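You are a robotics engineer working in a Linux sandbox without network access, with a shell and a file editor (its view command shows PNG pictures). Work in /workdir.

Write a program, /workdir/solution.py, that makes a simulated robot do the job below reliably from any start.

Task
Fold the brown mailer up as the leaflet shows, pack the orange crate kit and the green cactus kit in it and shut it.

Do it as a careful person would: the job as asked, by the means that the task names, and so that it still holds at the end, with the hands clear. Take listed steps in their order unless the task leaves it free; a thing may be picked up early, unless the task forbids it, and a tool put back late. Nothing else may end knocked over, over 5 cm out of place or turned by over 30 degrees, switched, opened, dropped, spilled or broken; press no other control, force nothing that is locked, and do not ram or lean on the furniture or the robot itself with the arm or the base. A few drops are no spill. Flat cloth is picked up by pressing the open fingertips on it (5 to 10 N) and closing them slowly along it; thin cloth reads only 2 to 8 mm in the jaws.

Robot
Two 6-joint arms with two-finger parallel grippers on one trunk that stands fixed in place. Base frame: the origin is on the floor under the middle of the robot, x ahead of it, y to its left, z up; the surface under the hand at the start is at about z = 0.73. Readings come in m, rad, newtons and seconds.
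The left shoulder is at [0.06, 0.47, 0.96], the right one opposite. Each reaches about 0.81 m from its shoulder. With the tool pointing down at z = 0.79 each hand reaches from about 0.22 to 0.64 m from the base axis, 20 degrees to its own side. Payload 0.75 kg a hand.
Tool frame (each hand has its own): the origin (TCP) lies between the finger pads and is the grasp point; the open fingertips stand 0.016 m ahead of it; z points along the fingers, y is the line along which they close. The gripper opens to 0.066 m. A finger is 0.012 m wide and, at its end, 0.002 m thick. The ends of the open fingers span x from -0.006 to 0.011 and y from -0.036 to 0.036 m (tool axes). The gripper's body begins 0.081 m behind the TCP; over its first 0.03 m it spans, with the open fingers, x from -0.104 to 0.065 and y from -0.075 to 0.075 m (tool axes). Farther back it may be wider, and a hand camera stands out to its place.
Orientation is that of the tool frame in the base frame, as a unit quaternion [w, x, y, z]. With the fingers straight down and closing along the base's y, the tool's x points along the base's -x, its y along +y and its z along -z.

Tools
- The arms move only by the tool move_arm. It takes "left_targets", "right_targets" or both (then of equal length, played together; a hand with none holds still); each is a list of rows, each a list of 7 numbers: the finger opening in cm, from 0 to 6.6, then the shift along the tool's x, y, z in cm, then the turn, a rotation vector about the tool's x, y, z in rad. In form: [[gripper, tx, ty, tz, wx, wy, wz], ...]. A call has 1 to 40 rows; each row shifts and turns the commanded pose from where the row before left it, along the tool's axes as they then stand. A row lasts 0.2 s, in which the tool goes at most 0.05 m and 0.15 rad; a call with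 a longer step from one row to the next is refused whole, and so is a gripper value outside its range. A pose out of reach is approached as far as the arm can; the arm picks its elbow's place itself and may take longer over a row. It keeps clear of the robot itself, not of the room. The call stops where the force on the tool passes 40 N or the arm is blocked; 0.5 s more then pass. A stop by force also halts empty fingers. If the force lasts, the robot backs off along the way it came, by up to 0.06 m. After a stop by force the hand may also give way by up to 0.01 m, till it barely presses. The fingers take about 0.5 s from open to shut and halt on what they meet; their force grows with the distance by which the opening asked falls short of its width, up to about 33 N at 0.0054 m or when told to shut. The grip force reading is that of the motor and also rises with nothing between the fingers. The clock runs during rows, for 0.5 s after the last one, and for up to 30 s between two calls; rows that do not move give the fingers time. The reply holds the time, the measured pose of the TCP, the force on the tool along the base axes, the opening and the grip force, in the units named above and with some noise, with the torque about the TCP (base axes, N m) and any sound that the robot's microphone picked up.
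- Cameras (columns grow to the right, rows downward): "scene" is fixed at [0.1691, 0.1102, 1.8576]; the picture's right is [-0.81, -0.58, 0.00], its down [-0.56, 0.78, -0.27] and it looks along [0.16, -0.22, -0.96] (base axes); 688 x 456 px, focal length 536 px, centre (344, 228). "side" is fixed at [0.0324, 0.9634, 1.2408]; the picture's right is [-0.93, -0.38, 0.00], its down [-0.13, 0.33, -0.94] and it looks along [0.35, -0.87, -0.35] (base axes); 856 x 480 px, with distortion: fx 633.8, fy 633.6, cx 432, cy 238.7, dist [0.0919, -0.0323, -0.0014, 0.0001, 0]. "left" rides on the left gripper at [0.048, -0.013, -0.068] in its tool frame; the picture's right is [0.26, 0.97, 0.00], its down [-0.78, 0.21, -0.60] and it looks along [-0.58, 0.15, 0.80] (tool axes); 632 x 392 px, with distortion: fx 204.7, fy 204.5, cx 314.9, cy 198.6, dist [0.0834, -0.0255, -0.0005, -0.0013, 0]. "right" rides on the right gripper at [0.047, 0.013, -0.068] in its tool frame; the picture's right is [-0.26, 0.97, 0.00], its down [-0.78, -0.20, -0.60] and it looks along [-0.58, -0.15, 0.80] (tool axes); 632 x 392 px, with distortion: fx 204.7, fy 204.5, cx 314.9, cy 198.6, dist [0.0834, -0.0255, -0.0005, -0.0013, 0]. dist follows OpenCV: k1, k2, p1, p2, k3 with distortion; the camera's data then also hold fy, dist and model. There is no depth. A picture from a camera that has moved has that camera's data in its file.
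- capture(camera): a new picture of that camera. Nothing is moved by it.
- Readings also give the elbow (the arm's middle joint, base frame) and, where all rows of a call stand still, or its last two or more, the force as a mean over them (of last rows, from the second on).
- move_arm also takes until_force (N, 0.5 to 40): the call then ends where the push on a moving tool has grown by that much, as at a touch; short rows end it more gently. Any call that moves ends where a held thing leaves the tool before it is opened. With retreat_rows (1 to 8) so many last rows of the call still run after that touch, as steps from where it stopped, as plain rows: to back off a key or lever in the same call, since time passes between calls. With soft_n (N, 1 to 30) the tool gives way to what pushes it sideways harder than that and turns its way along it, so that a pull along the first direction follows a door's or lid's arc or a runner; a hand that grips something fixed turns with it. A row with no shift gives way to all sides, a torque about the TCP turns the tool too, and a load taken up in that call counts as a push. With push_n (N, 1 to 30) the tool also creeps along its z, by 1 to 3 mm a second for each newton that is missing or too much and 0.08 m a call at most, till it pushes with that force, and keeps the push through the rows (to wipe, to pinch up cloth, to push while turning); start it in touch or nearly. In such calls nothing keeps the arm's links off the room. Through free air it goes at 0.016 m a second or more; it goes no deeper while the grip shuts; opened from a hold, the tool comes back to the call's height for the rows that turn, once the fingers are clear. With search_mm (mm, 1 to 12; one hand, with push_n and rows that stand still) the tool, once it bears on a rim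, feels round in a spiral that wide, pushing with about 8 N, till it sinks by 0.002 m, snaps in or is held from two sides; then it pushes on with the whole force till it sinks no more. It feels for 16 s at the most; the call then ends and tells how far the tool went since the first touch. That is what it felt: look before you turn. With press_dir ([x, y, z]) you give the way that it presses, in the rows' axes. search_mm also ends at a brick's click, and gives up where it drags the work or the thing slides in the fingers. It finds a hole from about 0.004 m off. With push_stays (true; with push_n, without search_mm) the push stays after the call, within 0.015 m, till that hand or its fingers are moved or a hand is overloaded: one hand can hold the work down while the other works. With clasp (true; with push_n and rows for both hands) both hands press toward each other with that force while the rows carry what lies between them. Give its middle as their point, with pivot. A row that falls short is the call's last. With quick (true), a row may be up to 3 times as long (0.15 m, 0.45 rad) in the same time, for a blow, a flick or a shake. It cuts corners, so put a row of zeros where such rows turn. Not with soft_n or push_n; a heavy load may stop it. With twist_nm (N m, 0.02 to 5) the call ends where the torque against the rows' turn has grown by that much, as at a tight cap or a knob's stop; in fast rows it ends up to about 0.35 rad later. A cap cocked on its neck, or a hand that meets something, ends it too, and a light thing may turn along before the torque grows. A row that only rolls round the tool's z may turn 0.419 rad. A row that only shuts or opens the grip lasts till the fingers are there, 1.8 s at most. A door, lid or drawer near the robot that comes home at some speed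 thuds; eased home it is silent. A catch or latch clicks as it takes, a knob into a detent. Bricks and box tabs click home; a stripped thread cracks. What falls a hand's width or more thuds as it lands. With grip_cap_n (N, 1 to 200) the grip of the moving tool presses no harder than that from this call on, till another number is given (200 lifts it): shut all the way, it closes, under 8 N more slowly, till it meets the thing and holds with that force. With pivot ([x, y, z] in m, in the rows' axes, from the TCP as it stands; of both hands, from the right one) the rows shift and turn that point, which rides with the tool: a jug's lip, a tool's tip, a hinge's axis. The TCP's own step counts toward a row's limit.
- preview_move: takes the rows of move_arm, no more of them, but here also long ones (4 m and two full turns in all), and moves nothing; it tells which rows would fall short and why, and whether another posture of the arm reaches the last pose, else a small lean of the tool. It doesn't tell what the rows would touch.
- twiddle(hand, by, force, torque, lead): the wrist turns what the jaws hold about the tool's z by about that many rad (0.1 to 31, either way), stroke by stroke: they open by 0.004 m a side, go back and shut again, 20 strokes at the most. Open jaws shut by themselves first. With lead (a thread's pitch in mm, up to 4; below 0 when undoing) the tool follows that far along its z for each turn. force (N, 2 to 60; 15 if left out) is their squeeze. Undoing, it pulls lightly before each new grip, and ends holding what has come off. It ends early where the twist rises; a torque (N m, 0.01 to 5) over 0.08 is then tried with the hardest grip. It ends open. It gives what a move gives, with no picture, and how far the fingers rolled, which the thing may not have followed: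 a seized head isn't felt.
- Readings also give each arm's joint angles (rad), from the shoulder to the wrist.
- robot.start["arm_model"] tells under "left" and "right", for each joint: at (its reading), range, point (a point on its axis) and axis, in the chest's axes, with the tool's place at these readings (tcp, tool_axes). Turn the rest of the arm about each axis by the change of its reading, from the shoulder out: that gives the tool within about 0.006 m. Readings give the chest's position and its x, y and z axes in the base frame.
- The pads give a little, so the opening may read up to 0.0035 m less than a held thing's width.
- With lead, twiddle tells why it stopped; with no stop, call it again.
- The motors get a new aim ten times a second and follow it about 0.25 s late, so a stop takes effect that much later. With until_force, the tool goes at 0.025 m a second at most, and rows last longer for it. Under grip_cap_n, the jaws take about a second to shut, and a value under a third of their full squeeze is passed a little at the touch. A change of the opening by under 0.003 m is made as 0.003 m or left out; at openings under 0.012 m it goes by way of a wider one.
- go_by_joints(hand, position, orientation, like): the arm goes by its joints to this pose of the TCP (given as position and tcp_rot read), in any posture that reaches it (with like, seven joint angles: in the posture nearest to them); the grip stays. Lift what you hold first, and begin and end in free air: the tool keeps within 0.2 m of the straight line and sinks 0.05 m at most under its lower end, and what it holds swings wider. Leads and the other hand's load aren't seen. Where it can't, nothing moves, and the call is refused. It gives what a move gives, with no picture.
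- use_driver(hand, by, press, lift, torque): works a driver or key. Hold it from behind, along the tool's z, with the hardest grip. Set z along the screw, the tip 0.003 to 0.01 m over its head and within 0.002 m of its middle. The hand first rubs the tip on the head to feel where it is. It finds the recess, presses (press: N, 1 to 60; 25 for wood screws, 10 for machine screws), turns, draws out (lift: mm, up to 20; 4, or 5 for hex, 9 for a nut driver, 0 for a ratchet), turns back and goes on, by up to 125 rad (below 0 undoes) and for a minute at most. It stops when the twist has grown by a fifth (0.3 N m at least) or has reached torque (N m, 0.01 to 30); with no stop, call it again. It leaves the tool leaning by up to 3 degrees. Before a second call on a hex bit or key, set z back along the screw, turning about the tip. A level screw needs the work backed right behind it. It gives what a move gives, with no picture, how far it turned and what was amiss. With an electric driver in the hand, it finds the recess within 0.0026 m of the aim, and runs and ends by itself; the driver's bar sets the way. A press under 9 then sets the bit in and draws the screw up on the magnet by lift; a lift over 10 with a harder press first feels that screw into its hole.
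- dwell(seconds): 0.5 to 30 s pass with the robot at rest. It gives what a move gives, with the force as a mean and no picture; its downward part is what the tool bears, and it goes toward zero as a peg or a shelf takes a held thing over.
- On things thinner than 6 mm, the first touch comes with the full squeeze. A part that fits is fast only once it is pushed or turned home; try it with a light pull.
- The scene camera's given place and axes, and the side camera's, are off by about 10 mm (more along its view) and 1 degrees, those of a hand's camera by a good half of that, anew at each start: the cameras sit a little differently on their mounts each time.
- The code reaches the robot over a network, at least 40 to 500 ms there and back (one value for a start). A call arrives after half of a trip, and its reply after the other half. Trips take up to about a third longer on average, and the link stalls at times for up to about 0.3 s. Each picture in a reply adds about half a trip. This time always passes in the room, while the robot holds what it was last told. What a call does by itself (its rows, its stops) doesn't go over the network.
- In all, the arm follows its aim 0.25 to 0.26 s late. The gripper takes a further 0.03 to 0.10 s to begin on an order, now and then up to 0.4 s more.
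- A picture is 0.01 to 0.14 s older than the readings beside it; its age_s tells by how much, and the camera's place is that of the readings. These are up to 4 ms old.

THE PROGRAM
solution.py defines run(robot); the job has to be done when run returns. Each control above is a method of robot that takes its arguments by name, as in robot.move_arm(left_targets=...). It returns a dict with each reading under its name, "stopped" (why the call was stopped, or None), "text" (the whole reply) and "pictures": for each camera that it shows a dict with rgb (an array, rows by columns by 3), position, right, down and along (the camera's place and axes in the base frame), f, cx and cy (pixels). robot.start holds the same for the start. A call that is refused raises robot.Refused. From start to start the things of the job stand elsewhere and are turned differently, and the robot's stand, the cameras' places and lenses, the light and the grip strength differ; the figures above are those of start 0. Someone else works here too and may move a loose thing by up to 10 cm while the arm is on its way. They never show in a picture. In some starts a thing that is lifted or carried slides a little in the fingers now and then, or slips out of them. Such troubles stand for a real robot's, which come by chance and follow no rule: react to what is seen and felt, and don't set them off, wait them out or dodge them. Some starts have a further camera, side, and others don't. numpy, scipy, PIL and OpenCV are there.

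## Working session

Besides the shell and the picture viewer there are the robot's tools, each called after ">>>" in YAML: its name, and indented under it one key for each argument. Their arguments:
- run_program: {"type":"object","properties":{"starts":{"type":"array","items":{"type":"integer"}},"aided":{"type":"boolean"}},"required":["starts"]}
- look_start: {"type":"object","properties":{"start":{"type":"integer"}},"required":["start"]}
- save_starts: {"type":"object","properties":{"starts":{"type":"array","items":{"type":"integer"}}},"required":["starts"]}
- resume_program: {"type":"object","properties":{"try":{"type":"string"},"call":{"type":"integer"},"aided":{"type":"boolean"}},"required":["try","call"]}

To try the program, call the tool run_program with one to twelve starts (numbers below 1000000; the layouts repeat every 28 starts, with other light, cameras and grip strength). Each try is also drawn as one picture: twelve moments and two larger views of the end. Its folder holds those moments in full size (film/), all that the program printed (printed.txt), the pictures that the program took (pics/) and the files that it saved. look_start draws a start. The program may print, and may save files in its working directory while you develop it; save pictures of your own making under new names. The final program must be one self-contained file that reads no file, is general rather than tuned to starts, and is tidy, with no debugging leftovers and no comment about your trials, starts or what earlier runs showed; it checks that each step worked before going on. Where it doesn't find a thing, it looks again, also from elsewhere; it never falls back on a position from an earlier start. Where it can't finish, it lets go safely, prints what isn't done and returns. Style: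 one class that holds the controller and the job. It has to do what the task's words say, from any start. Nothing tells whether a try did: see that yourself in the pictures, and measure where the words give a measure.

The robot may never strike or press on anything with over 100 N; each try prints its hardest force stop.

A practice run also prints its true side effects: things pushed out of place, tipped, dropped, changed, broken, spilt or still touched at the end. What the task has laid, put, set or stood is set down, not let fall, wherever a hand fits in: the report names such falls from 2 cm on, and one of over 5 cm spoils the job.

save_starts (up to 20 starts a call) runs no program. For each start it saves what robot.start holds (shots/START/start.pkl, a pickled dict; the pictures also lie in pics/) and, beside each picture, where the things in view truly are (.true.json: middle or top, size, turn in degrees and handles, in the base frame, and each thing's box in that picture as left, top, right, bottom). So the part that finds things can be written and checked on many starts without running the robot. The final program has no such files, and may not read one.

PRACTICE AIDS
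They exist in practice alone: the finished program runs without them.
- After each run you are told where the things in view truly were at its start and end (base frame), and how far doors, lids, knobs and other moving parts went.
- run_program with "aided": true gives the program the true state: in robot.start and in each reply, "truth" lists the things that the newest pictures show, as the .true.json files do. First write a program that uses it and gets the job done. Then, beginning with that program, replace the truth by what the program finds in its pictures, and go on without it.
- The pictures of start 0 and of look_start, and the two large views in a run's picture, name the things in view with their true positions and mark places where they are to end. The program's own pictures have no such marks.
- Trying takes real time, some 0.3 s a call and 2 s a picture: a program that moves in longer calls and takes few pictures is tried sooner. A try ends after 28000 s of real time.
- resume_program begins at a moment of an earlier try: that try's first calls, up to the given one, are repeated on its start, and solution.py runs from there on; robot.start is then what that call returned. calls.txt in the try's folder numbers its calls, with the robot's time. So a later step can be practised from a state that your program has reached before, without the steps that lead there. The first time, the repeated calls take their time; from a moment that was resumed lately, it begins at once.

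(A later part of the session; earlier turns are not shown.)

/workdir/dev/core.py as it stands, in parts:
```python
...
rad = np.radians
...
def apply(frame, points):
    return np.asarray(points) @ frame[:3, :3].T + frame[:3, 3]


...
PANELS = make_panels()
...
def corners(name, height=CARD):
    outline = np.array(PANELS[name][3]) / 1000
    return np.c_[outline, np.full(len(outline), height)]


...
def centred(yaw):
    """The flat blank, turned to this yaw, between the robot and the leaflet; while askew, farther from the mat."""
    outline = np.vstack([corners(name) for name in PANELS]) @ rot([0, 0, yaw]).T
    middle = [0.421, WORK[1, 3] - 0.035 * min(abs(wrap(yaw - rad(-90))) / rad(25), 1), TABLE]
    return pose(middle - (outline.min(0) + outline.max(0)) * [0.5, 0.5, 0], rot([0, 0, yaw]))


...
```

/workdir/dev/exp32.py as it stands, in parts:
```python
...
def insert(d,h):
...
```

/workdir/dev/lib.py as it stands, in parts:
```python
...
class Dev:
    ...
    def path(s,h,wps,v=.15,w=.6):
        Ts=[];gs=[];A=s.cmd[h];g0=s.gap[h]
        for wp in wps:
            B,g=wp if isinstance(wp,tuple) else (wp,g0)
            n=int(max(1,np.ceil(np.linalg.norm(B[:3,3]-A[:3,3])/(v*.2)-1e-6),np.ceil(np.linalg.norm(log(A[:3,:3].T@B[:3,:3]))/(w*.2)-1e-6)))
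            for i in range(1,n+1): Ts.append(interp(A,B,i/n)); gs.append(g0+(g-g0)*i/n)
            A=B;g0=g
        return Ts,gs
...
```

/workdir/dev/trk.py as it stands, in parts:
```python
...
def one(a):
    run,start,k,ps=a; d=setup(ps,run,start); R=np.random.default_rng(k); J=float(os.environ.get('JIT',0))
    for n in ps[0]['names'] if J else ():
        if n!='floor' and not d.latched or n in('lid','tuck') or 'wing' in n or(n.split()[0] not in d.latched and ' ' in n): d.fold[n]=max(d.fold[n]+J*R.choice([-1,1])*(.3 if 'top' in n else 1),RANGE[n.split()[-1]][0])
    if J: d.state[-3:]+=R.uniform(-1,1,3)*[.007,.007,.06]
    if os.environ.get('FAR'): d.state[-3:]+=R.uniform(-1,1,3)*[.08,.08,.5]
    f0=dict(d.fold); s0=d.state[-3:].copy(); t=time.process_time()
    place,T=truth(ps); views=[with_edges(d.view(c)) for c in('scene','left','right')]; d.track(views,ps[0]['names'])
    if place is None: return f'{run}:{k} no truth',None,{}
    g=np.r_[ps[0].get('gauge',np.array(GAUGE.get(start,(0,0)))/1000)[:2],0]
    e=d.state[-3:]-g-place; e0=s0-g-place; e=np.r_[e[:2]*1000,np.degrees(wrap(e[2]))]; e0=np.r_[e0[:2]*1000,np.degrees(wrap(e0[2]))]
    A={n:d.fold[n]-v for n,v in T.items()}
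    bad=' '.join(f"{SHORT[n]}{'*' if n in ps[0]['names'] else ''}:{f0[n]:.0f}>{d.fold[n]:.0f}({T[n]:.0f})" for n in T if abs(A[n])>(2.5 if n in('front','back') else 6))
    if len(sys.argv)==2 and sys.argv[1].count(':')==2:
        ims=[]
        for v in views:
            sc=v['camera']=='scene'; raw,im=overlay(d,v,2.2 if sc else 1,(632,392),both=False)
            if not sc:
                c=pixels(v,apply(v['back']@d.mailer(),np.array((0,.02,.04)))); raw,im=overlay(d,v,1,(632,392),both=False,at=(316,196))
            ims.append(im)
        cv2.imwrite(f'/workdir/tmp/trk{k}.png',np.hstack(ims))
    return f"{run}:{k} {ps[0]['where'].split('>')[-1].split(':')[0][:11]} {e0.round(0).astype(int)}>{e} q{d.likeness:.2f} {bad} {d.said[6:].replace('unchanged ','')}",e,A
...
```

```bash
cd /workdir; for s in 238 249 229; do echo "--- $s"; awk '/== 17/,/== 18/' runs/113_start$s/log.txt | grep -v hoped | cut -c1-200 | head -16; done; for s in 234 240 242; do awk '/== 15/,/== 18/' runs/113_start$s/log.txt | grep -E "look.*fold_wing|look.*bend" | cut -c1-170; done
```

```text
--- 238
== 17 fold the right wing (call 625, 972s, real 2271s cpu 176s)
630 976s look81 fold_wing>crease:1227 q0.33 lw~79 | 374,-13,-90 F=90 B=89 L=-8 T=52 lo=90 lt=82 li=97 lw=90 lfe=90 lbe=90 rw=-3
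639 992s look82 fold_wing:2017 q0.34 lw~80 | 374,-14,-91 F=90 B=90 L=-8 lo=90 lt=82 li=97 lw=90 lfe=90 lbe=90 rt=82 rw=36
646 1006s look83 fold_wing:2026 q0.27 L~89 lw~78 rw~74 | 377,-13,-89 F=90 B=90 L=-8 lo=90 lt=82 li=97 lw=90 lfe=90 lbe=90 rt=82 rw=92
646 1006s   mishap: its check failed le6,2,3 g46.4 re-2,-0,1 g39.6 CLICK | 377,-13,-89 F=90 B=90 L=-8 lo=90 lt=82 li=97 lw=90 lfe=90 lbe=90 rt=82 rw=92
650 1016s look84 fold_wing:2017 q0.27 L~88 lw~79 rw~74 | 377,-13,-89 F=90 lo=90 lt=82 li=97 lw=90 lfe=90 lbe=90 ro=90 rt=82 ri=98 rfe=90 rbe=90
   STOPPED fold_wing:2021 stopped in row 2 (right hand): the force on the tool passed its limit at 43 N (the reading
   STOPPED fold_wing:2021 stopped in row 1 (right hand): the force on the tool passed its limit at 43 N (the reading
653 1022s   mishap: stopped in row 1 (right hand): the force on the tool passed its limit at 43 N (the readings are from after the stop); the commanded pose is now the measured one le0,0,0 g46.4 re0,0
   TEXT withdraw>try_move:1240 right hand out of reach, approached as far as the arm can: row 7 (row 7: the arm would meet the robot's body; short by 0.009 m and 0.14 rad)
   TEXT withdraw>try_move:1240 right hand out of reach, approached as far as the arm can: row 1 (row 1: the arm would meet the robot's body; short by 0.037 m and 0.14 rad)
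659 1029s   cut short: a pose is out of reach le3,3,1 g54.0 re0,0,0 g64.8 CLICK | 377,-14,-89 F=90 B=90 L=-8 T=49 lo=90 lt=83 li=97 lw=90 lfe=90 lbe=90
665 1038s look85  q0.26 L~86 lw~73 rw~71 | 377,-14,-89 lo=90 lt=83 li=97 lw=90 ro=90 rt=82 ri=98 rw=92 rfe=90 rbe=90
669 1045s look86 fold_wing>hold_rim:1995 q0.26 L~87 T~64 lw~77 rw~71 | 377,-14,-89 F=90 L=-8 T=49 lo=90 lt=83 li=97 lw=90 lfe=90 lbe=90 rt=82 rw=92
674 1056s look87 fold_wing:2017 q0.28 L~88 lw~79 rw~71 | 378,-15,-89 F=90 lo=90 lt=83 li=97 lw=90 lfe=90 lbe=90 ro=90 rt=82 ri=98 rfe=90 rbe=90
   STOPPED fold_wing:2021 stopped in row 2 (right hand): the force on the tool passed its limit at 46 N (the reading
--- 249
== 17 fold the right wing (call 664, 1090s, real 2453s cpu 184s)
669 1093s look88 fold_wing>crease:1227 q0.31  | 371,-17,-88 F=90 B=89 L=-6 T=50 lo=90 lt=82 li=97 lw=93 lfe=90 lbe=90 rw=-3
678 1111s look89 fold_wing:2017 q0.31  | 370,-18,-89 F=90 B=90 L=-6 lo=90 lt=82 li=97 lw=93 lfe=90 lbe=90 rt=82 rw=36
685 1125s look90 fold_wing:2026 q0.25 rw~35 | 371,-17,-88 F=90 B=90 L=-6 lo=90 lt=82 li=97 lw=93 lfe=90 lbe=90 rt=82 rw=90
685 1125s   mishap: its check failed le4,2,1 g43.5 re-2,-1,1 g40.1 CLICK | 371,-17,-88 F=90 B=90 L=-6 lo=90 lt=82 li=97 lw=93 lfe=90 lbe=90 rt=82 rw=90
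689 1131s look91 fold_wing:2017 q0.29 rw~46 | 372,-18,-88 F=90 B=90 L=-6 lo=90 lt=82 li=97 lw=93 lfe=90 lbe=90 rt=82 rw=90
696 1146s look92 fold_wing:2026 q0.28  | 374,-17,-87 F=90 B=90 L=-5 lo=90 lt=82 li=97 lw=93 lfe=90 lbe=90 rt=82 rw=96
== 18 shut the lid (call 697, 1150s, real 2590s cpu 194s)
--- 229
== 17 fold the right wing (call 626, 913s, real 2075s cpu 181s)
631 916s look82 fold_wing>crease:1227 q0.30  | 373,-11,-90 F=90 B=90 L=-5 T=51 lo=90 lt=81 li=99 lw=90 lfe=90 lbe=90 rt=81
640 932s look83 fold_wing:2017 q0.29  | 374,-11,-89 F=90 B=89 L=-5 lo=90 lt=81 li=99 lw=90 lfe=90 lbe=90 rt=81 rw=38 rbe=90
647 946s look84 fold_wing:2026 q0.26 rw~36 | 376,-11,-88 F=90 B=89 L=-6 T=50 lo=90 lt=81 li=99 lw=90 lfe=90 lbe=90 rt=81 rw=91
647 946s   mishap: its check failed le2,3,-1 g43.6 re-1,-0,-1 g39.9 CLICK | 376,-11,-88 F=90 B=89 L=-6 T=50 lo=90 lt=81 li=99 lw=90 lfe=90 lbe=90 rt=81 rw=91
651 951s look85 fold_wing:2017 q0.27 rw~46 | 376,-11,-88 F=90 B=89 L=-6 lo=90 lt=81 li=99 lw=90 lfe=90 lbe=90 rt=81 rw=91 rbe=90
658 964s look86 fold_wing:2026 q0.24 rw~46 | 377,-11,-88 F=90 B=90 L=-6 T=50 lo=90 lt=81 li=99 lw=90 lfe=90 lbe=90 rt=81 rw=95
658 964s   mishap: its check failed le2,3,-1 g43.6 re-1,-1,-0 g39.9 CLICK | 377,-11,-88 F=90 B=90 L=-6 T=50 lo=90 lt=81 li=99 lw=90 lfe=90 lbe=90 rt=81 rw=95
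662 968s look87 fold_wing:2017 q0.29  | 377,-11,-88 F=90 B=90 L=-6 lo=90 lt=81 li=99 lw=90 lfe=90 lbe=90 rt=81 rw=95 rbe=90
669 982s look88 fold_wing:2026 q0.28  | 378,-11,-87 F=90 B=89 L=-6 T=50 lo=90 lt=81 li=98 lw=90 lfe=90 lbe=90 rt=81 rw=98
== 18 shut the lid (call 670, 985s, real 2249s cpu 195s)
580 908s look76 fold_wing>hold_rim:1995 q0.28  | 364,-11,-90 F=89 B=89 L=-8 lt=80 ro=90 rt=82 ri=97 rw=-3 rfe=90 rbe=90
586 915s look77 fold_wing>crease:1227 q0.28  | 365,-10,-90 F=89 B=89 L=-8 lt=80 ro=90 rt=82 ri=97 rw=-3 rfe=90 rbe=90
595 932s look78 fold_wing:2017 q0.27  | 366,-9,-90 F=89 B=89 L=-9 lt=80 lw=40 lbe=90 ro=90 rt=82 ri=97 rw=-3 rfe=90 rbe=90
602 947s look79 fold_wing:2026 q0.27  | 367,-9,-91 F=89 B=89 L=-8 lo=90 lt=80 lw=92 ro=90 rt=82 ri=97 rw=-3 rfe=90 rbe=90
609 960s look80 bend_tuck>hold_rim:1995 q0.27  | 367,-9,-91 F=89 L=-8 lo=90 lt=80 li=99 lw=92 lfe=90 lbe=90 ro=90 rt=82 rw=-3 rfe=90
615 969s look81 bend_tuck>crease:1227 q0.29 B~92 | 368,-9,-91 F=89 B=89 L=-8 lo=90 lt=80 li=99 lw=92 lfe=90 lbe=90 rt=82 rw=-3
624 987s look82 bend_tuck:2034 q0.30 B~92 | 368,-10,-91 F=90 B=89 L=-7 T=50 lo=90 lt=80 li=99 lw=92 lfe=90 lbe=90 rt=82 rw=-3
630 994s look83 fold_wing>crease:1227 q0.29  | 368,-10,-91 F=90 B=89 L=-7 T=50 lo=90 lt=80 li=99 lw=92 lfe=90 lbe=90 rt=82 rw=-3
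639 1012s look84 fold_wing:2017 q0.30  | 368,-10,-91 F=90 B=89 L=-8 lo=90 lt=80 li=99 lw=92 lfe=90 lbe=90 rt=82 rw=35 rbe=90
646 1026s look85 fold_wing:2026 q0.30  | 369,-10,-90 F=90 B=90 L=-8 T=49 lo=90 lt=80 li=99 lw=92 lfe=90 lbe=90 rt=82 rw=90
560 832s look72 fold_wing>hold_rim:1995 q0.32  | 365,-25,-89 F=89 B=89 lt=81 ro=90 rt=82 ri=97 rfe=90 rbe=90
566 840s look73 fold_wing>crease:1227 q0.30  | 366,-23,-89 F=89 B=89 lt=81 ro=90 rt=82 ri=97 rfe=90 rbe=90
575 856s look74 fold_wing:2017 q0.32  | 366,-22,-89 F=89 B=90 L=-3 lt=81 lw=40 lbe=90 ro=90 rt=82 ri=97 rfe=90 rbe=90
582 870s look75 fold_wing:2026 q0.32  | 367,-22,-89 F=89 B=89 L=-3 lo=90 lt=81 lw=90 ro=90 rt=82 ri=97 rfe=90 rbe=90
589 882s look76 bend_tuck>hold_rim:1995 q0.29  | 367,-22,-89 F=89 L=-3 lo=90 lt=81 li=98 lw=90 lfe=90 lbe=90 ro=90 rt=82 rfe=90
595 891s look77 bend_tuck>crease:1227 q0.31  | 368,-23,-89 F=89 B=89 L=-3 lo=90 lt=82 li=98 lw=90 lfe=90 lbe=90 rt=82
604 907s look78 bend_tuck:2034 q0.32  | 370,-23,-89 F=90 B=89 T=51 lo=90 lt=82 li=98 lw=90 lfe=90 lbe=90 rt=82
610 914s look79 fold_wing>crease:1227 q0.31  | 370,-23,-89 F=90 B=89 T=51 lo=90 lt=82 li=98 lw=90 lfe=90 lbe=90 rt=82
619 931s look80 fold_wing:2017 q0.33  | 371,-24,-88 F=90 B=90 lo=90 lt=82 li=98 lw=90 lfe=90 lbe=90 rt=82 rw=37 rbe=90
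626 944s look81 fold_wing:2026 q0.31  | 372,-23,-88 F=90 B=90 T=50 lo=90 lt=82 li=98 lw=90 lfe=90 lbe=90 rt=82 rw=90
583 904s look74 fold_wing>hold_rim:1995 q0.31  | 378,-23,-89 F=89 B=89 L=-7 lt=80 ro=90 rt=81 ri=98 rw=-3 rfe=90 rbe=90
589 912s look75 fold_wing>crease:1227 q0.31  | 379,-23,-89 F=89 B=89 L=-7 lt=80 ro=90 rt=81 ri=98 rfe=90 rbe=90
598 929s look76 fold_wing:2017 q0.27  | 379,-23,-89 F=89 B=90 L=-8 lt=80 lw=40 lbe=90 ro=90 rt=81 ri=98 rfe=90 rbe=90
605 944s look77 fold_wing:2026 q0.27  | 382,-23,-91 F=89 B=89 L=-8 lo=90 lt=80 lw=91 ro=90 rt=81 ri=98 rfe=90 rbe=90
612 957s look78 bend_tuck>hold_rim:1995 q0.29  | 382,-23,-91 F=89 L=-8 lo=90 lt=80 li=99 lw=91 lfe=90 lbe=90 ro=90 rt=81 rfe=90
618 966s look79 bend_tuck>crease:1227 q0.31  | 382,-23,-91 F=89 B=89 L=-8 lo=90 lt=80 li=99 lw=91 lfe=90 lbe=90 rt=82
627 983s look80 bend_tuck:2034 q0.33  | 382,-23,-90 F=90 B=89 L=-8 T=51 lo=90 lt=80 li=99 lw=91 lfe=90 lbe=90 rt=82
633 991s look81 fold_wing>crease:1227 q0.33  | 383,-23,-90 F=90 B=89 L=-8 T=51 lo=90 lt=80 li=99 lw=91 lfe=90 lbe=90 rt=82
642 1007s look82 fold_wing:2017 q0.33  | 382,-24,-91 F=90 B=89 L=-8 lo=90 lt=80 li=99 lw=91 lfe=90 lbe=90 rt=82 rw=36 rbe=90
649 1022s look83 fold_wing:2026 q0.32  | 383,-24,-90 F=90 B=89 L=-7 T=50 lo=90 lt=80 li=99 lw=91 lfe=90 lbe=90 rt=82 rw=92
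```

```bash
cd /workdir; awk '/== 11/,/mishap/' runs/113_start231/log.txt | grep -v hoped | cut -c1-200 | head -40; echo; awk '/== 11/,/closed/' runs/113_start240/log.txt | grep -v hoped | cut -c1-200 | head -40;  awk '/== 2 /,/mishap/' runs/113_start227/log.txt | cut -c1-200 | head -20
```

```text
== 11 fold the left side wall (call 319, 474s, real 1167s cpu 91s)
324 479s look40 hold_floor>hold:1124 q0.31  | 391,-112,-93 F=79 B=58 L=-4 lfe=83 lbe=83 rw=-3 rfe=84 rbe=83
331 488s look41 hold_floor>drag:1162 q0.29  | 386,-84,-94 F=79 B=59 L=-5 lfe=83 lbe=83 rfe=84 rbe=83
336 493s look42 raise_side>pry:1207 q0.27  | 386,-84,-94 F=79 B=59 L=-5 lfe=83 lbe=83 rfe=84 rbe=83
338 498s   squeezed le-0,-3,-1 g66.2 re-1,2,2 g25.6 | 386,-84,-94 F=79 B=59 L=-5 lfe=83 lbe=83 rfe=84 rbe=83
344 504s look43 fold_side>raise_side:1740 q0.29  | 386,-84,-94 F=79 B=59 li=21 lfe=83 lbe=83 rfe=84 rbe=83
351 515s look44 fold_side>raise_side:1751 q0.30  | 386,-84,-94 F=79 B=59 L=-5 lo=35 li=22 lfe=83 lbe=83 rfe=84 rbe=83
354 525s   twist le1,-1,-1 g2.5 re-1,2,2 g25.6 | 386,-84,-94 F=79 B=59 L=-5 lo=4 lt=88 li=8 lfe=83 lbe=83 rfe=84 rbe=83
360 534s look45 fold_side>stand_walls:1831 q0.24  | 390,-88,-94 tilt1 F=79 B=59 lo=34 lt=44 li=8 lfe=83 lbe=82 rfe=84 rbe=83
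364 540s look46 stand_walls>hold_upright:1800 q0.23  | 391,-89,-94 tilt1 F=79 lo=34 lt=44 li=8 lfe=83 lbe=82 rfe=84 rbe=83
371 553s   front le3,5,7 g2.5 re-0,0,-3 g38.2 | 391,-90,-94 tilt2 F=89 B=59 lo=32 lt=45 li=8 lfe=83 lbe=82 rw=-3 rfe=84 rbe=83
375 554s look47 stand_walls>hold_upright:1800 q0.19  | 391,-90,-94 tilt2 B=59 L=-5 lo=32 lt=45 li=8 lfe=83 lbe=82 rw=-3 rfe=84 rbe=83
378 563s   back le4,6,9 g2.5 re1,2,1 g2.2 | 391,-92,-94 tilt4 F=89 B=92 lo=28 lt=47 li=8 lfe=83 lbe=88 ro=4 rw=-3 rfe=84 rbe=89
381 563s look48 fold_side>stand_walls:1839 q0.16 E1,-4,-1 F~74 | 391,-92,-94 tilt4 F=89 B=92 lo=28 lt=47 li=8 lfe=83 lbe=88 ro=4 rw=-3 rfe=84 rbe=89
388 572s look49 stand_walls>hold_upright:1800 q0.10 E1,-3,-1  | 391,-92,-94 tilt3 F=89 lo=28 lt=47 li=8 lfe=83 lbe=83 ro=4 rw=-3 rfe=84 rbe=83
395 590s   front le4,7,10 g2.5 re-1,-1,-3 g38.2 | 392,-92,-94 tilt3 F=89 L=-5 lo=29 lt=46 li=8 lfe=83 lbe=83 ro=4 rw=-3 rfe=84 rbe=83
399 592s look50 stand_walls>hold_upright:1800 q0.15 E1,-3,-1 B~67 lt~53 | 392,-92,-94 tilt4 F=89 B=72 lo=29 lt=46 li=8 lfe=83 lbe=83 ro=4 rw=-3 rfe=84 rbe=83
402 601s   back le4,7,10 g2.5 re1,4,5 g2.2 | 391,-94,-95 tilt5 F=89 B=91 lo=24 lt=49 li=8 lfe=83 lbe=84 ro=5 rw=-3 rfe=84 rbe=90
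405 601s look51 fold_side>stand_walls:1839 q0.15 F~74 B~85 rbe~82 | 391,-94,-95 tilt5 F=89 B=91 lo=24 lt=49 li=8 lfe=83 lbe=84 ro=5 rw=-3 rfe=84 rbe=90
412 609s look52 stand_walls>hold_upright:1800 q0.12 F~74 lt~56 | 391,-93,-95 tilt4 F=89 lo=28 lt=47 li=8 lfe=83 lbe=83 ro=4 rw=-3 rfe=84 rbe=83
419 628s   front le3,8,11 g2.5 re-0,-1,-5 g38.2 | 396,-87,-94 tilt2 F=92 lo=36 lt=40 li=8 lfe=88 lbe=83 rw=-3 rfe=84 rbe=83
423 629s look53 stand_walls>hold_upright:1800 q0.20 B~69 lt~53 li~1 | 396,-87,-94 tilt2 F=92 B=72 lo=36 lt=40 li=8 lfe=88 lbe=83 rw=-3 rfe=84 rbe=83
426 638s   back le3,8,11 g2.5 re2,2,1 g2.2 | 394,-90,-94 tilt3 F=92 B=92 lo=32 lt=43 li=8 lfe=87 lbe=88 ro=3 rw=-3 rfe=84 rbe=89
429 638s look54 fold_side>stand_walls:1839 q0.16 E0,-3,-0 F~73 lt~55 | 394,-90,-94 tilt3 F=92 B=92 lo=32 lt=43 li=8 lfe=87 lbe=88 ro=3 rw=-3 rfe=84 rbe=89
432 645s   mishap: the walls do not stand upright le3,8,11 g2.5 re3,1,-2 g38.2 | 393,-90,-94 tilt3 F=92 B=72 lo=32 lt=43 li=8 lfe=87 lbe=83 ro=3 rw=-3 rfe=84 rbe=83

== 11 fold the left side wall (call 325, 502s, real 1163s cpu 93s)
330 507s look44 hold_floor>hold:1124 q0.29  | 399,-104,-94 F=78 B=58 lfe=84 lbe=83 rfe=82 rbe=86
337 516s look45 hold_floor>drag:1162 q0.28  | 386,-83,-94 F=78 B=59 lfe=84 lbe=82 rfe=82 rbe=85
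342 521s look46 raise_side>pry:1207 q0.25 B~56 | 386,-83,-94 F=78 B=59 lfe=84 lbe=82 rfe=82 rbe=85
344 527s   squeezed le0,-2,-0 g66.0 re-3,3,2 g26.4 | 386,-83,-94 F=78 B=59 lfe=84 lbe=82 rfe=82 rbe=85
350 532s look47 fold_side>raise_side:1740 q0.28  | 387,-82,-94 F=78 B=59 li=20 lfe=84 lbe=82 rfe=82 rbe=85
357 544s look48 fold_side>raise_side:1751 q0.30  | 387,-82,-94 F=78 B=59 lo=36 li=22 lfe=84 lbe=83 rfe=82 rbe=85
360 554s   twist le2,0,0 g2.2 re-4,3,2 g26.4 | 387,-82,-94 F=78 B=59 lo=6 lt=89 li=5 lfe=84 lbe=83 rfe=82 rbe=85
366 564s look49 fold_side>stand_walls:1831 q0.25  | 389,-85,-94 tilt1 F=78 B=59 lo=33 lt=47 li=6 lfe=84 lbe=83 rfe=82 rbe=85
370 570s look50 stand_walls>hold_upright:1800 q0.23  | 390,-86,-94 tilt1 F=78 lo=33 lt=47 li=6 lfe=84 lbe=83 rfe=82 rbe=85
377 584s   front le2,4,5 g2.2 re-2,2,-2 g37.8 | 391,-87,-94 tilt2 F=89 B=59 lo=33 lt=46 li=6 lfe=84 lbe=83 rfe=82 rbe=85
381 586s look51 stand_walls>hold_upright:1800 q0.20  | 391,-87,-94 tilt2 B=59 lo=33 lt=46 li=6 lfe=84 lbe=83 rfe=82 rbe=85
384 595s   back le2,4,6 g2.2 re-1,3,3 g1.9 | 391,-87,-94 tilt2 B=92 lo=31 lt=47 li=6 lfe=84 lbe=88 rfe=82 rbe=90
387 595s look52 fold_side>stand_walls:1839 q0.16 F~89 | 391,-87,-94 tilt2 B=92 lo=31 lt=47 li=6 lfe=84 lbe=88 rfe=82 rbe=90
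393 603s look53 fold_side>let_side_go:1784 q0.18 li~6 | 391,-88,-94 tilt3 F=89 B=92 lo=28 lt=45 li=15 ro=3 rfe=82 rbe=90
395 609s   closed le4,-1,3 g56.7 re1,3,3 g1.9 | 391,-89,-95 tilt2 B=92 lo=85 lt=49 li=17 lw=-5 lfe=89 lbe=89 ro=3 rfe=82 rbe=90
== 2 move the kits aside (call 24, 38s, real 94s cpu 5s)
   s0.37   l0.09   r0.00   s0.37   l0.08   r0.00   s0.37   l0.00   r0.00   s0.37   l0.26   r0.00   locate_kit orange [590. 104.] err [1.2 1.3] tilt 0
   s0.15   l0.40   locate_kit green [458. 107.] err [-5.6  0.1] tilt 0
   locate_kit green [458. 107.] err [-5.6  0.1] tilt 0
   find_kit green [461. 107.] err [-2.3  0.1] tilt 0
   locate_kit green [345. 290.] err [-3.5 -0.9] tilt 0
   locate_kit orange [590. 104.] err [1.2 1.3] tilt 0
51 78s   mishap: the orange kit is out of reach le-0,-1,-1 g52.2 re-1,1,2 g66.0 | 319,-123,-95 
```

```bash
cd /workdir; cat src/d_edges.py | sed -n 60,214p; grep -B1 -E "look(90|91|92) " runs/113_start249/log.txt | cut -c1-100; grep -B1 -E "look(81|82|83) " runs/113_start238/log.txt | cut -c1-100;  grep -B1 -E "look(84|85|86|87) " runs/113_start229/log.txt | cut -c1-100; python3 dev/trk.py 113:249:90; cp tmp/a.png tmp/b.png;  python3 dev/trk.py 113:238:83; python3 -c "
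import cv2,numpy as np; cv2.imwrite('tmp/a.png',np.vstack([cv2.imread('tmp/b.png'),cv2.imread('tmp/a.png')]))"
```

```text
        here = points @ back[:, number, :3, :3].transpose(0, 2, 1) + eyes[:, number, None]
        depth, height = here[..., 2] - CARD / 2, eyes[:, number, None, 2] - CARD / 2
        crossing = here + (eyes[:, number, None] - here) * (depth / (depth - height + 1e-9))[..., None]
        column, row = np.moveaxis(np.clip((crossing - GRID[0, 0])[..., :2] / CELL + 0.5, 0, np.subtract(LABELS.shape[::-1], 1)), -1, 0)
        clear &= (depth * height > 0) | (LABELS[row.astype(int), column.astype(int)] != number) | (OWNER[chosen] == number)
    return clear & (points[..., 2] > 0.02)


def edge_maps(seen):
    """For each direction, how clearly an edge with that normal runs through each pixel."""
    span = np.dstack(np.meshgrid(*2 * [np.arange(-5.0, 6)]))
    normals = [ray(180 * k / DIRECTIONS) for k in range(DIRECTIONS)]
    power = 0
    for channel, width, least in ((1, 0.65, 0.014), (0, 1.3, 0.004)):
        slopes, image = [], seen[..., channel].copy()
        for normal in normals:
            across, along = span @ normal, span @ [-normal[1], normal[0]]
            kernel = across * np.exp(-(across / width) ** 2 / 2 - (along / 2.6) ** 2 / 2)
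            slopes.append(cv2.filter2D(image, -1, kernel / np.sum(kernel * across)) ** 2)
        grain = np.median(np.max(slopes, 0)[::4, ::4][seen[::4, ::4, 2] > 0].tolist() + [0])
        clutter = [blur(slopes[k - DIRECTIONS // 2], 3) for k in range(DIRECTIONS)]
        power = power + np.array(slopes) / np.float32(least ** 2 + 6 * grain + 3 * np.array(clutter))
    maps, best = [], power.max(0)
    for plane, normal in zip(power, normals):
        beside = [cv2.warpAffine(plane, np.c_[np.eye(2), step * normal], plane.shape[::-1]) for step in (-1, 1)]
        maps.append((plane >= np.maximum(*beside)) * (plane > 0.7 * best) * plane / (plane + 1))
    return np.array(maps, np.float32)


def with_edges(view):
    """A view with its edges, sharp and softened, and with how far its camera may be off."""
    width, slack = (2.2, mm(1.2, 1.2, 1.2, 4, 4, 4)) if view["camera"] in HANDS else (1.0, mm(0.8, 0.8, 0.8, 0.1, 0.1, 0.1))
    sharp = edge_maps(features(view["rgb"])) * view["free"]
    soft = [np.minimum(blur(plane, width) * 2.5 * width, 1) for plane in sharp]
    soft = np.array([(plane - 0.7 * blur(plane, 6) - 0.1) * view["free"] for plane in soft])
    return dict(view, sharp=sharp, soft=soft, width=width, slack=slack)


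def look_up(maps, at, normal=None):
    """Values at pixels; of a stack of edge maps, from the one for this normal."""
    column, row = (np.clip(at[..., i] + 0.5, 0, maps.shape[-1 - i] - 1).astype(int) for i in (0, 1))
    if normal is None:
        return maps[row, column]
    direction = np.round(np.arctan2(normal[..., 1], normal[..., 0]) / np.pi * DIRECTIONS).astype(int)
    return maps[direction % DIRECTIONS, row, column]


def project(view, frames, chosen):
    """Pixels of edge points, the edges' normals there, and how much each point is worth."""
    frames = view["back"] @ frames
    at = pixels(view, placed(frames, chosen, EDGE))
    step = pixels(view, placed(frames, chosen, EDGE + EDGE_STEP * ALONG)) - at
    length = norm(step, axis=-1) + 1e-6
    return at, step[..., ::-1] * [1, -1] / length[..., None], np.minimum(length / 6, 1)


def shown(view, shape):
    """The edge points that should show in a view."""
    frames, every = shape_frames(shape[None]), np.arange(len(EDGE))
    return every[in_sight(view["back"] @ frames, every)[0]]


def surprise(deviation):
    return 2 * np.log1p(np.square(deviation) / 2)


def search_place(views, shape, trust, shift, swing):
    """The shape at its best place within a shift and a swing; `trust` weighs the panels' edges."""
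    coarse = 1 + (shift > 0.02) + (shift > 0.06)
    span = np.linspace(-1, 1, 2 * int(shift / 0.002 / coarse) + 1)
    shifts = np.dstack(np.meshgrid(span, span, 0)).reshape(-1, 3)
    every = [shown(view, shape)[::2 * coarse - 1] for view in views]
    maps = [view["soft"] if coarse == 1 else np.array([blur(plane, 0.7 * coarse * view["width"]) * coarse ** 2
                                                       for plane in view["soft"]]) for view in views]
    best = (-np.inf, shape)
    for share in np.linspace(-1, 1, 2 * int(swing / 0.015 / coarse) + 1):
        turned = shape + np.eye(len(shape))[2] * share * swing
        frames, score = shape_frames(turned[None]), -surprise(3 * np.hypot(norm(shifts, axis=1), share))
        for view, chosen, soft in zip(views, every, maps):
            _, normal, worth = project(view, frames, chosen)
            points = placed(view["back"] @ frames, chosen, EDGE) + shift * shifts[:, None] @ view["back"][:3, :3].T
            score = score + look_up(soft, pixels(view, points), normal) @ (worth[0] * trust[OWNER[chosen]])
        if score.max() > best[0]:
            best = score.max(), turned + np.r_[shift * shifts[score.argmax(), :2], np.zeros(len(shape) - 2)]
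    return best[1]


def search_angle(views, shape, number, angles, cost, trust):
    """The shape with one crease at the best of these angles; `trust` weighs the panels' edges."""
    shapes = np.tile(shape, (len(angles), 1))
    shapes[:, 2 + number] = angles
    frames, chosen = shape_frames(shapes), np.flatnonzero(trust[OWNER] > 0)
    score = -cost - 1e3 * (placed(frames, chosen, EDGE)[..., 2].min(1) < TABLE - 0.004)
    for view in views:
        at, normal, worth = project(view, frames, chosen)
        worth = worth * in_sight(view["back"] @ frames, chosen) * trust[OWNER[chosen]]
        score = score + np.sum(look_up(view["soft"], at, normal) * worth, 1)
    return shapes[score.argmax()]


def refine(views, shape, expected, spread, widths):
    """Draws a shape onto the edges nearest to its own; each camera may give a little too."""
    count, reach = len(shape), np.arange(-7.0, 8)
    slack = np.concatenate([view["slack"] for view in views])
    nudges = np.zeros(len(slack))
    every = [shown(view, shape) for view in views]
    for width in widths:
        frames = shape_frames(shape + np.vstack([np.zeros(count), 1e-5 * np.eye(count)]))
        offset = np.r_[expected - shape, -nudges]
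        prior = 1 / (np.r_[spread, slack] ** 2 + offset ** 2 / 4)
        information, pull = np.diag(prior), prior * offset
        for i, (view, chosen) in enumerate(zip(views, every)):
            own_part = slice(6 * i, 6 * i + 6)
            backs = [nudge(nudges[own_part] + step) @ view["back"] for step in np.vstack([np.zeros(6), 1e-5 * np.eye(6)])]
            at, normal, worth = project(dict(view, back=backs[0]), frames, chosen)
            moved = pixels(view, placed(np.array(backs)[1:, None] @ frames[0], chosen, EDGE))
            slopes = np.sum((np.vstack([at[1:], moved]) - at[0]) * normal[0], -1).T / 1e-5
            jacobian = np.zeros((len(chosen), len(pull)))
            jacobian[:, :count], jacobian[:, count:][:, own_part] = slopes[:, :count], slopes[:, count:]
            found = look_up(view["sharp"], at[0] + reach[:, None, None] * normal[0], normal[0]).T
            found = found * np.exp(-(reach / (width * view["width"])) ** 2 / 2)
            total = found.sum(1) + 1e-6
            weight = 0.4 * worth[0] * total / (total + 0.4) * look_up(view["free"], at[0])
            information += jacobian.T @ (jacobian * weight[:, None])
            pull += jacobian.T @ (weight * (found @ reach) / total)
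        step = np.linalg.solve(information, pull)
        shape, nudges = shape + step[:count], nudges + step[count:]
    return shape


def likeness_of(views, shape):
    """How much better than by chance a shape's edges show in the views."""
    frames, size, found = shape_frames(shape[None]), 20, 0
    for view in views:
        chosen = shown(view, shape)
        at, normal, worth = project(view, frames, chosen)
        size += np.sum(worth * look_up(view["free"], at))
        found += np.sum(worth * look_up(view["soft"], at, normal))
    return found / size


def fit_shape(views, shape, expected, slack):
    """From about the right place, finds the creases one by one from the floor outward, then fits all together."""
    spread, shape = np.r_[0.02, 0.02, 0.2, rad(slack[1:])], np.r_[shape[:3], expected[3:]]
    for again in (False, True):
        for number in np.flatnonzero(slack > 1):
            angles = np.arange(*LIMITS[number - 1], 1.5)
            off = (angles - np.degrees(expected[2 + number])) / slack[number]
            near = (np.abs(off) < np.abs(off).min() + 5) | (slack[number] > 4)
            trust = BEYOND[number] * np.where(again | (slack < 4), 1, 0.2) + np.eye(len(NAMES))[number]
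            shape = search_angle(views, shape, number, rad(angles[near]), surprise(off[near]), trust)
        if not again:
            shape = search_place(views, shape, np.ones(len(NAMES)), 0.0081, rad(4))
        shape = refine(views, shape, expected, spread, (1.2, 1, 0.8, 0.6) if again else (1.4, 1.2))
    return shape
   hoped 0.214 unchanged 0.267 True
685 1125s look90 fold_wing:2026 q0.25 rw~35 | 371,-17,-88 F=90 B=90 L=-6 lo=90 lt=82 li=97 lw=93 lfe
--
   hoped 0.248 unchanged 0.279 False
689 1131s look91 fold_wing:2017 q0.29 rw~46 | 372,-18,-88 F=90 B=90 L=-6 lo=90 lt=82 li=97 lw=93 lfe
   hoped 0.283 unchanged 0.274 True
696 1146s look92 fold_wing:2026 q0.28  | 374,-17,-87 F=90 B=90 L=-5 lo=90 lt=82 li=97 lw=93 lfe=90 l
   hoped 0.321 unchanged 0.320 False
630 976s look81 fold_wing>crease:1227 q0.33 lw~79 | 374,-13,-90 F=90 B=89 L=-8 T=52 lo=90 lt=82 li=9
   hoped 0.339 unchanged 0.273 True
639 992s look82 fold_wing:2017 q0.34 lw~80 | 374,-14,-91 F=90 B=90 L=-8 lo=90 lt=82 li=97 lw=90 lfe=
   hoped 0.272 unchanged 0.279 True
646 1006s look83 fold_wing:2026 q0.27 L~89 lw~78 rw~74 | 377,-13,-89 F=90 B=90 L=-8 lo=90 lt=82 li=9
   hoped 0.192 unchanged 0.279 True
647 946s look84 fold_wing:2026 q0.26 rw~36 | 376,-11,-88 F=90 B=89 L=-6 T=50 lo=90 lt=81 li=99 lw=90
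--
   hoped 0.241 unchanged 0.265 False
651 951s look85 fold_wing:2017 q0.27 rw~46 | 376,-11,-88 F=90 B=89 L=-6 lo=90 lt=81 li=99 lw=90 lfe=
   hoped 0.169 unchanged 0.253 True
658 964s look86 fold_wing:2026 q0.24 rw~46 | 377,-11,-88 F=90 B=90 L=-6 T=50 lo=90 lt=81 li=99 lw=90
--
   hoped 0.286 unchanged 0.269 False
662 968s look87 fold_wing:2017 q0.29  | 377,-11,-88 F=90 B=90 L=-6 lo=90 lt=81 li=99 lw=90 lfe=90 lb
113:90 fold_wing [ 0  0 -1]>[ 0.  -0.1 -0.5] q0.25 rw*:89>35(90) 0.214 0.267 True
n 1 median [ 0.  -0.1 -0.5] mad [0. 0. 0.] 4.5s each
113:83 fold_wing [-3  0 -2]>[-1.   0.9 -0.5] q0.27 L*:-8>89(-8) lw:80>78(90) rw*:89>74(92) 0.272 0.279 True
n 1 median [-1.   0.9 -0.5] mad [0. 0. 0.] 4.5s each
```

View /workdir/tmp/a.png

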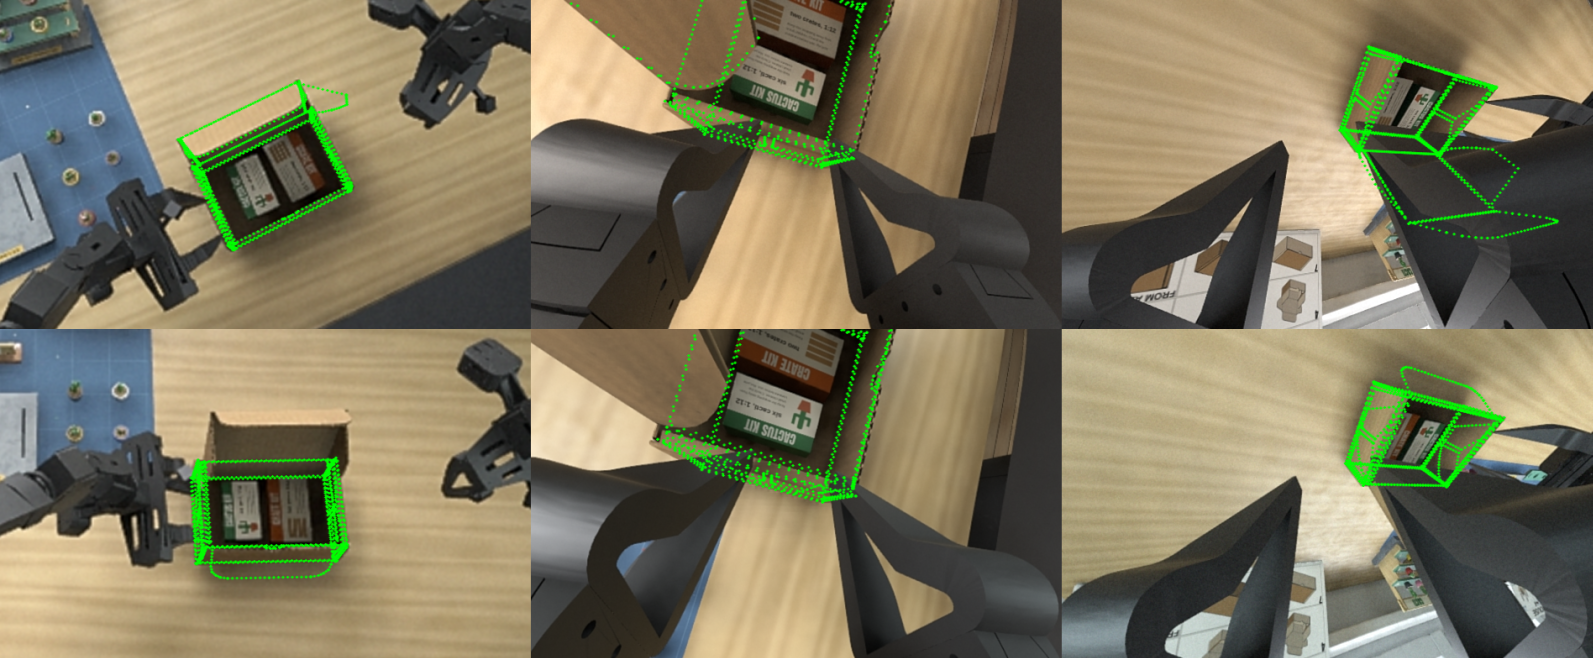

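```bash
cd /workdir; sed -i "s/    run,start,k,ps=a; d=setup/    run,start,k,ps=a; ps[0]['names']=tuple(n for n in ps[0]['names'] if n!=os.environ.get('DROP')); d=setup/" dev/trk.py; A=""; for s in 238 249 229 234 240 242; do k=$(grep -E "look.*(fold_wing:|bend_tuck:)" runs/113_start$s/log.txt | sed -E 's/.* look([0-9]+) .*/\1/' | head -7 | paste -sd,); A="$A 113:$s:$k"; done; echo $A; DROP=lid python3 dev/trk.py $A
```

```text
113:238:76,77,80,82,83,84,87 113:249:83,84,87,89,90,91,92 113:229:77,78,81,83,84,85,86 113:234:78,79,82,84,85 113:240:74,75,78,80,81 113:242:76,77,80,82,83
113:76 fold_wing [ 0  0 -1]>[ 1.   1.  -0.3] q0.26  0.257 0.207 True
113:77 fold_wing [-3  1  2]>[-0.2  0.8  0.2] q0.27 lw*:89>78(91) 0.271 0.256 True
113:80 bend_tuck [-1  2 -1]>[-0.4  1.6 -0.5] q0.32 lw:77>77(90) 0.318 0.300 True
113:82 fold_wing [0 2 1]>[-0.5  1.4  0. ] q0.34 lw:79>80(90) 0.340 0.273 True
113:83 fold_wing [-3  0 -2]>[-1.3  1.3 -0.7] q0.30 lw:80>79(90) 0.298 0.279 True
113:84 fold_wing [-1  1 -1]>[-0.5  0.7 -0.7] q0.27 lw:78>79(90) 0.253 0.261 False
113:87 fold_wing [-1  3  0]>[ 0.2  1.9 -0.1] q0.28 lw:77>79(90) 0.274 0.268 False
113:83 fold_wing [-1 -1 -1]>[-0.8  0.4 -0.5] q0.26  0.257 0.193 True
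113:84 fold_wing [-2  0  0]>[-0.6  1.3  0.1] q0.26  0.263 0.245 True
113:87 bend_tuck [-3  1 -1]>[-1.5  1.1  0. ] q0.30  0.300 0.266 True
113:89 fold_wing [1 2 0]>[ 1.4  1.3 -0. ] q0.31  0.310 0.235 True
113:90 fold_wing [ 0  0 -1]>[-0.  -0.  -0.5] q0.28  0.285 0.267 True
113:91 fold_wing [-1  1  0]>[-0.1  1.3 -0.4] q0.29 rw*:35>46(90) 0.248 0.279 False
113:92 fold_wing [-2  0 -1]>[-1.   0.5 -0.3] q0.28  0.282 0.276 True
113:77 fold_wing [1 0 0]>[1.7 0.7 0.1] q0.26  0.261 0.177 True
113:78 fold_wing [1 1 0]>[ 1.2  1.3 -0.2] q0.24  0.242 0.227 True
113:81 bend_tuck [-1  1 -1]>[0.1 1.2 0.2] q0.30  0.299 0.260 True
113:83 fold_wing [ 0  1 -1]>[ 1.7  0.9 -0.1] q0.30  0.302 0.218 True
113:84 fold_wing [-1  1 -1]>[ 0.8  1.4 -0.3] q0.29 rw*:89>83(91) 0.287 0.276 True
113:85 fold_wing [1 1 0]>[1.  1.4 0. ] q0.27 rw*:36>46(91) 0.241 0.265 False
113:86 fold_wing [0 1 0]>[0.1 1.3 0. ] q0.27  0.268 0.253 True
113:78 fold_wing [ 0  0 -1]>[ 0.9  0.2 -0.7] q0.27  0.268 0.203 True
113:79 fold_wing [0 0 0]>[ 1.1  0.8 -0.1] q0.26  0.264 0.248 True
113:82 bend_tuck [ 0  1 -1]>[ 1.3  1.1 -0.2] q0.30 B:92>92(89) 0.301 0.273 True
113:84 fold_wing [1 1 0]>[1.1 0.3 0. ] q0.30  0.301 0.224 True
113:85 fold_wing [ 0  0 -1]>[-0.  -0.2 -1. ] q0.29 lw:96>98(92) 0.294 0.276 True
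113:74 fold_wing [-1 -1  0]>[-0.7  0.1  0.5] q0.32  0.317 0.247 True
113:75 fold_wing [-2  0  1]>[-0.6  0.4  0.1] q0.32  0.318 0.301 True
113:78 bend_tuck [-3  0  0]>[-1.2  0.2  0.6] q0.32  0.318 0.306 True
113:80 fold_wing [-2  1  0]>[-1.1  1.3  0.2] q0.33  0.330 0.270 True
113:81 fold_wing [-2  0  0]>[-1.2  0.3  0.6] q0.31 rw*:89>84(90) 0.309 0.302 True
113:76 fold_wing [0 0 0]>[-0.3  0.6  0.1] q0.27  0.271 0.215 True
113:77 fold_wing [-3  1  2]>[-1.6  0.5  0.9] q0.27  0.274 0.267 True
113:80 bend_tuck [-2  1 -1]>[-0.5  0.5 -0.4] q0.32  0.325 0.299 True
113:82 fold_wing [0 1 1]>[-0.4  1.1  0.2] q0.33  0.331 0.249 True
113:83 fold_wing [-1  1 -1]>[-0.7  0.7 -0.3] q0.32  0.321 0.309 True
n 36 median [-0.3  0.9 -0. ] mad [0.6 0.4 0.2] 2.3s each
```

```bash
cd /workdir; python3 dev/moved.py 113 238 249 229 231 234 240 242 | cut -c1-220; grep -n "KITS =" -A4 src/*.py; grep -n "RANGE\|LIMITS" src/b_mailer.py src/d_edges.py src/e_labels.py; awk '/== 11/,/mishap/' runs/113_start249/log.txt | grep -v hoped | cut -c1-170
```

```text
238 pink-potted cactus [0.43  0.165 0.753] -> [0.429 0.177 0.753] calls 56 <genexpr>>press_blank:1356 .. 67 <genexpr>>press_blank:1343
249 pink-potted cactus [0.43  0.165 0.753] -> [0.429 0.174 0.753] calls 71 press_blank>try_move:1240 .. 97 <genexpr>>press_blank:1343
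src/e_labels.py:2:KITS = {"orange": (0.085, 0.050, 0.017, 27), "green": (0.075, 0.045, 0.018, -29)}
src/e_labels.py-3-# Its top face, painted in patches: from and to in shares of its width, then of its length, and the colour.
src/e_labels.py-4-WHITE, WOOD = (230, 228, 220), (175, 148, 108)
src/e_labels.py-5-PRINT = {"orange": [(-0.5, -0.2, -0.5, 0.5, (222, 108, 45)), (-0.45, -0.25, -0.25, 0.25, (228, 175, 140)),
src/e_labels.py-6-                    (-0.07, 0.4, -0.44, -0.15, (220, 182, 132))],
src/d_edges.py:9:RANGE = {"front": (0, 130), "back": (0, 110), "lid": (-35, 96), "tuck": (-30, 125), "outer": (0, 96), "top": (0, 95),
src/d_edges.py:11:LIMITS = np.array([RANGE[name.split()[-1]] for name in NAMES[1:]])
src/d_edges.py:206:            angles = np.arange(*LIMITS[number - 1], 1.5)
== 11 fold the left side wall (call 361, 601s, real 1419s cpu 105s)
366 607s look50 hold_floor>hold:1124 q0.27  | 395,-109,-93 F=78 B=60 L=-5 lfe=88 lbe=84 rw=-3 rfe=84 rbe=84
372 615s look51 hold_floor>drag:1162 q0.27 B~58 | 386,-83,-93 F=78 B=60 L=-5 lfe=88 lbe=83 rfe=84 rbe=84
377 620s look52 raise_side>pry:1207 q0.24 B~57 | 386,-83,-93 F=78 B=60 lfe=88 lbe=83 rfe=84 rbe=84
379 627s   squeezed le1,-2,-0 g66.1 re-1,1,1 g25.8 | 386,-83,-93 F=78 B=60 lo=9 lt=-9 li=-9 lfe=88 lbe=83 rfe=84 rbe=84
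385 633s look53 fold_side>raise_side:1740 q0.25 B~58 lo~10 li~3 | 386,-83,-93 F=78 B=60 li=-15 lfe=88 lbe=83 rfe=84 rbe=84
392 645s look54 fold_side>raise_side:1751 q0.27  | 386,-83,-93 F=78 B=60 lo=43 li=-5 lfe=88 lbe=84 rfe=84 rbe=84
392 645s   mishap: the side flap did not come up le0,2,-0 g57.0 re-1,1,1 g25.8 | 386,-83,-93 F=78 B=60 li=-5 lfe=88 lbe=84 rfe=84 rbe=84
```

```bash
cd /workdir; for s in 238 249; do awk '/== 3 /,/== 4 /' runs/113_start$s/log.txt | grep -v hoped | cut -c1-150; done; python3 - <<'E'
import sys; sys.path.insert(0,'dev')
from core import *
O=np.vstack([corners(n) for n in PANELS])
import cv2
def room(T):
    best=9
    for n in PANELS:
        P=apply(T,corners(n))[:,:2].astype(np.float32)*1000
        for c in ((430,165),(490,165),(550,165),(430,225)):
            d=-cv2.pointPolygonTest(P,c,True)-11
            if d<best*1000: best=d/1000; w=n,c
    return round(best*1000),w
for y in range(-180,181,10):
    T=centred(rad(y)); print(y,(T[:2,3]*1000).round(),room(T))
E
```

```text
== 3 lay the blank square (call 46, 73s, real 179s cpu 6s)
50 78s look9 <genexpr>>press_blank:1345 q0.24  | 399,-195,-116 
56 87s look10 <genexpr>>press_blank:1356 q0.23  | 356,-82,-110 
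60 93s look11 <genexpr>>press_blank:1345 q0.18  | 356,-82,-110 
66 102s look12 <genexpr>>press_blank:1356 q0.21  | 346,-41,-98 
70 106s look13 <genexpr>>press_blank:1345 q0.17 F~3 | 346,-41,-98 
76 114s look14 <genexpr>>press_blank:1356 q0.18 lfe~-8 | 342,-40,-92 
== 4 calibrate the arms (call 77, 118s, real 319s cpu 19s)
== 3 lay the blank square (call 56, 98s, real 225s cpu 8s)
60 104s look11 <genexpr>>press_blank:1345 q0.23  | 465,-191,-171 
66 115s look12 <genexpr>>press_blank:1356 q0.27  | 406,-6,-157 
70 121s look13 <genexpr>>press_blank:1345 q0.20  | 406,-6,-157 
76 130s look14 <genexpr>>press_blank:1356 q0.20  | 368,-48,-127 
80 135s look15 <genexpr>>press_blank:1345 q0.19  | 368,-48,-127 
86 144s look16 <genexpr>>press_blank:1356 q0.22  | 347,-38,-107 
90 149s look17 <genexpr>>press_blank:1345 q0.20  | 347,-38,-107 
96 157s look18 <genexpr>>press_blank:1356 q0.23  | 342,-43,-97 
100 162s look19 <genexpr>>press_blank:1345 q0.15 E0,3,0 B~10 | 342,-43,-97 
106 170s look20 <genexpr>>press_blank:1356 q0.18 F~6 B~4 lfe~-8 | 336,-44,-92 
== 4 calibrate the arms (call 107, 175s, real 443s cpu 29s)
-180 [421.   3.] (31, ('front', (490, 165)))
-170 [421.  -1.] (23, ('front', (490, 165)))
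-160 [421. -10.] (17, ('left front ear', (490, 165)))
-150 [421. -20.] (18, ('left front ear', (490, 165)))
-140 [406. -42.] (17, ('left inner', (550, 165)))
-130 [383. -65.] (18, ('left inner', (490, 165)))
-120 [361. -80.] (18, ('left inner', (430, 165)))
-110 [351. -73.] (20, ('left inner', (430, 165)))
-100 [342. -59.] (5, ('left inner', (430, 165)))
-90 [338. -45.] (30, ('left inner', (430, 165)))
-80 [342. -59.] (52, ('left wing', (490, 165)))
-70 [351. -73.] (34, ('left wing', (490, 165)))
-60 [361. -80.] (24, ('left wing', (490, 165)))
-50 [383. -95.] (19, ('tuck', (550, 165)))
-40 [ 406. -118.] (17, ('tuck', (550, 165)))
-30 [ 421. -140.] (21, ('tuck', (490, 165)))
-20 [ 421. -150.] (23, ('tuck', (490, 165)))
-10 [ 421. -159.] (23, ('tuck', (430, 165)))
0 [ 421. -163.] (31, ('tuck', (430, 165)))
10 [ 421. -159.] (23, ('tuck', (430, 165)))
20 [ 421. -150.] (38, ('tuck', (430, 165)))
30 [ 421. -140.] (52, ('right wing', (430, 165)))
40 [ 436. -118.] (38, ('right wing', (430, 165)))
50 [459. -95.] (38, ('right wing', (430, 165)))
60 [481. -80.] (18, ('right inner', (550, 165)))
70 [491. -80.] (19, ('right inner', (550, 165)))
80 [500. -80.] (9, ('right inner', (490, 165)))
90 [504. -80.] (14, ('right inner', (490, 165)))
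100 [500. -80.] (12, ('right inner', (490, 165)))
110 [491. -80.] (20, ('right inner', (430, 165)))
120 [481. -80.] (22, ('right inner', (430, 165)))
130 [459. -65.] (51, ('right front ear', (430, 165)))
140 [436. -42.] (35, ('right front ear', (430, 165)))
150 [421. -20.] (34, ('front', (430, 165)))
160 [421. -10.] (36, ('front', (430, 165)))
170 [421.  -1.] (34, ('front', (430, 165)))
180 [421.   3.] (31, ('front', (490, 165)))
```

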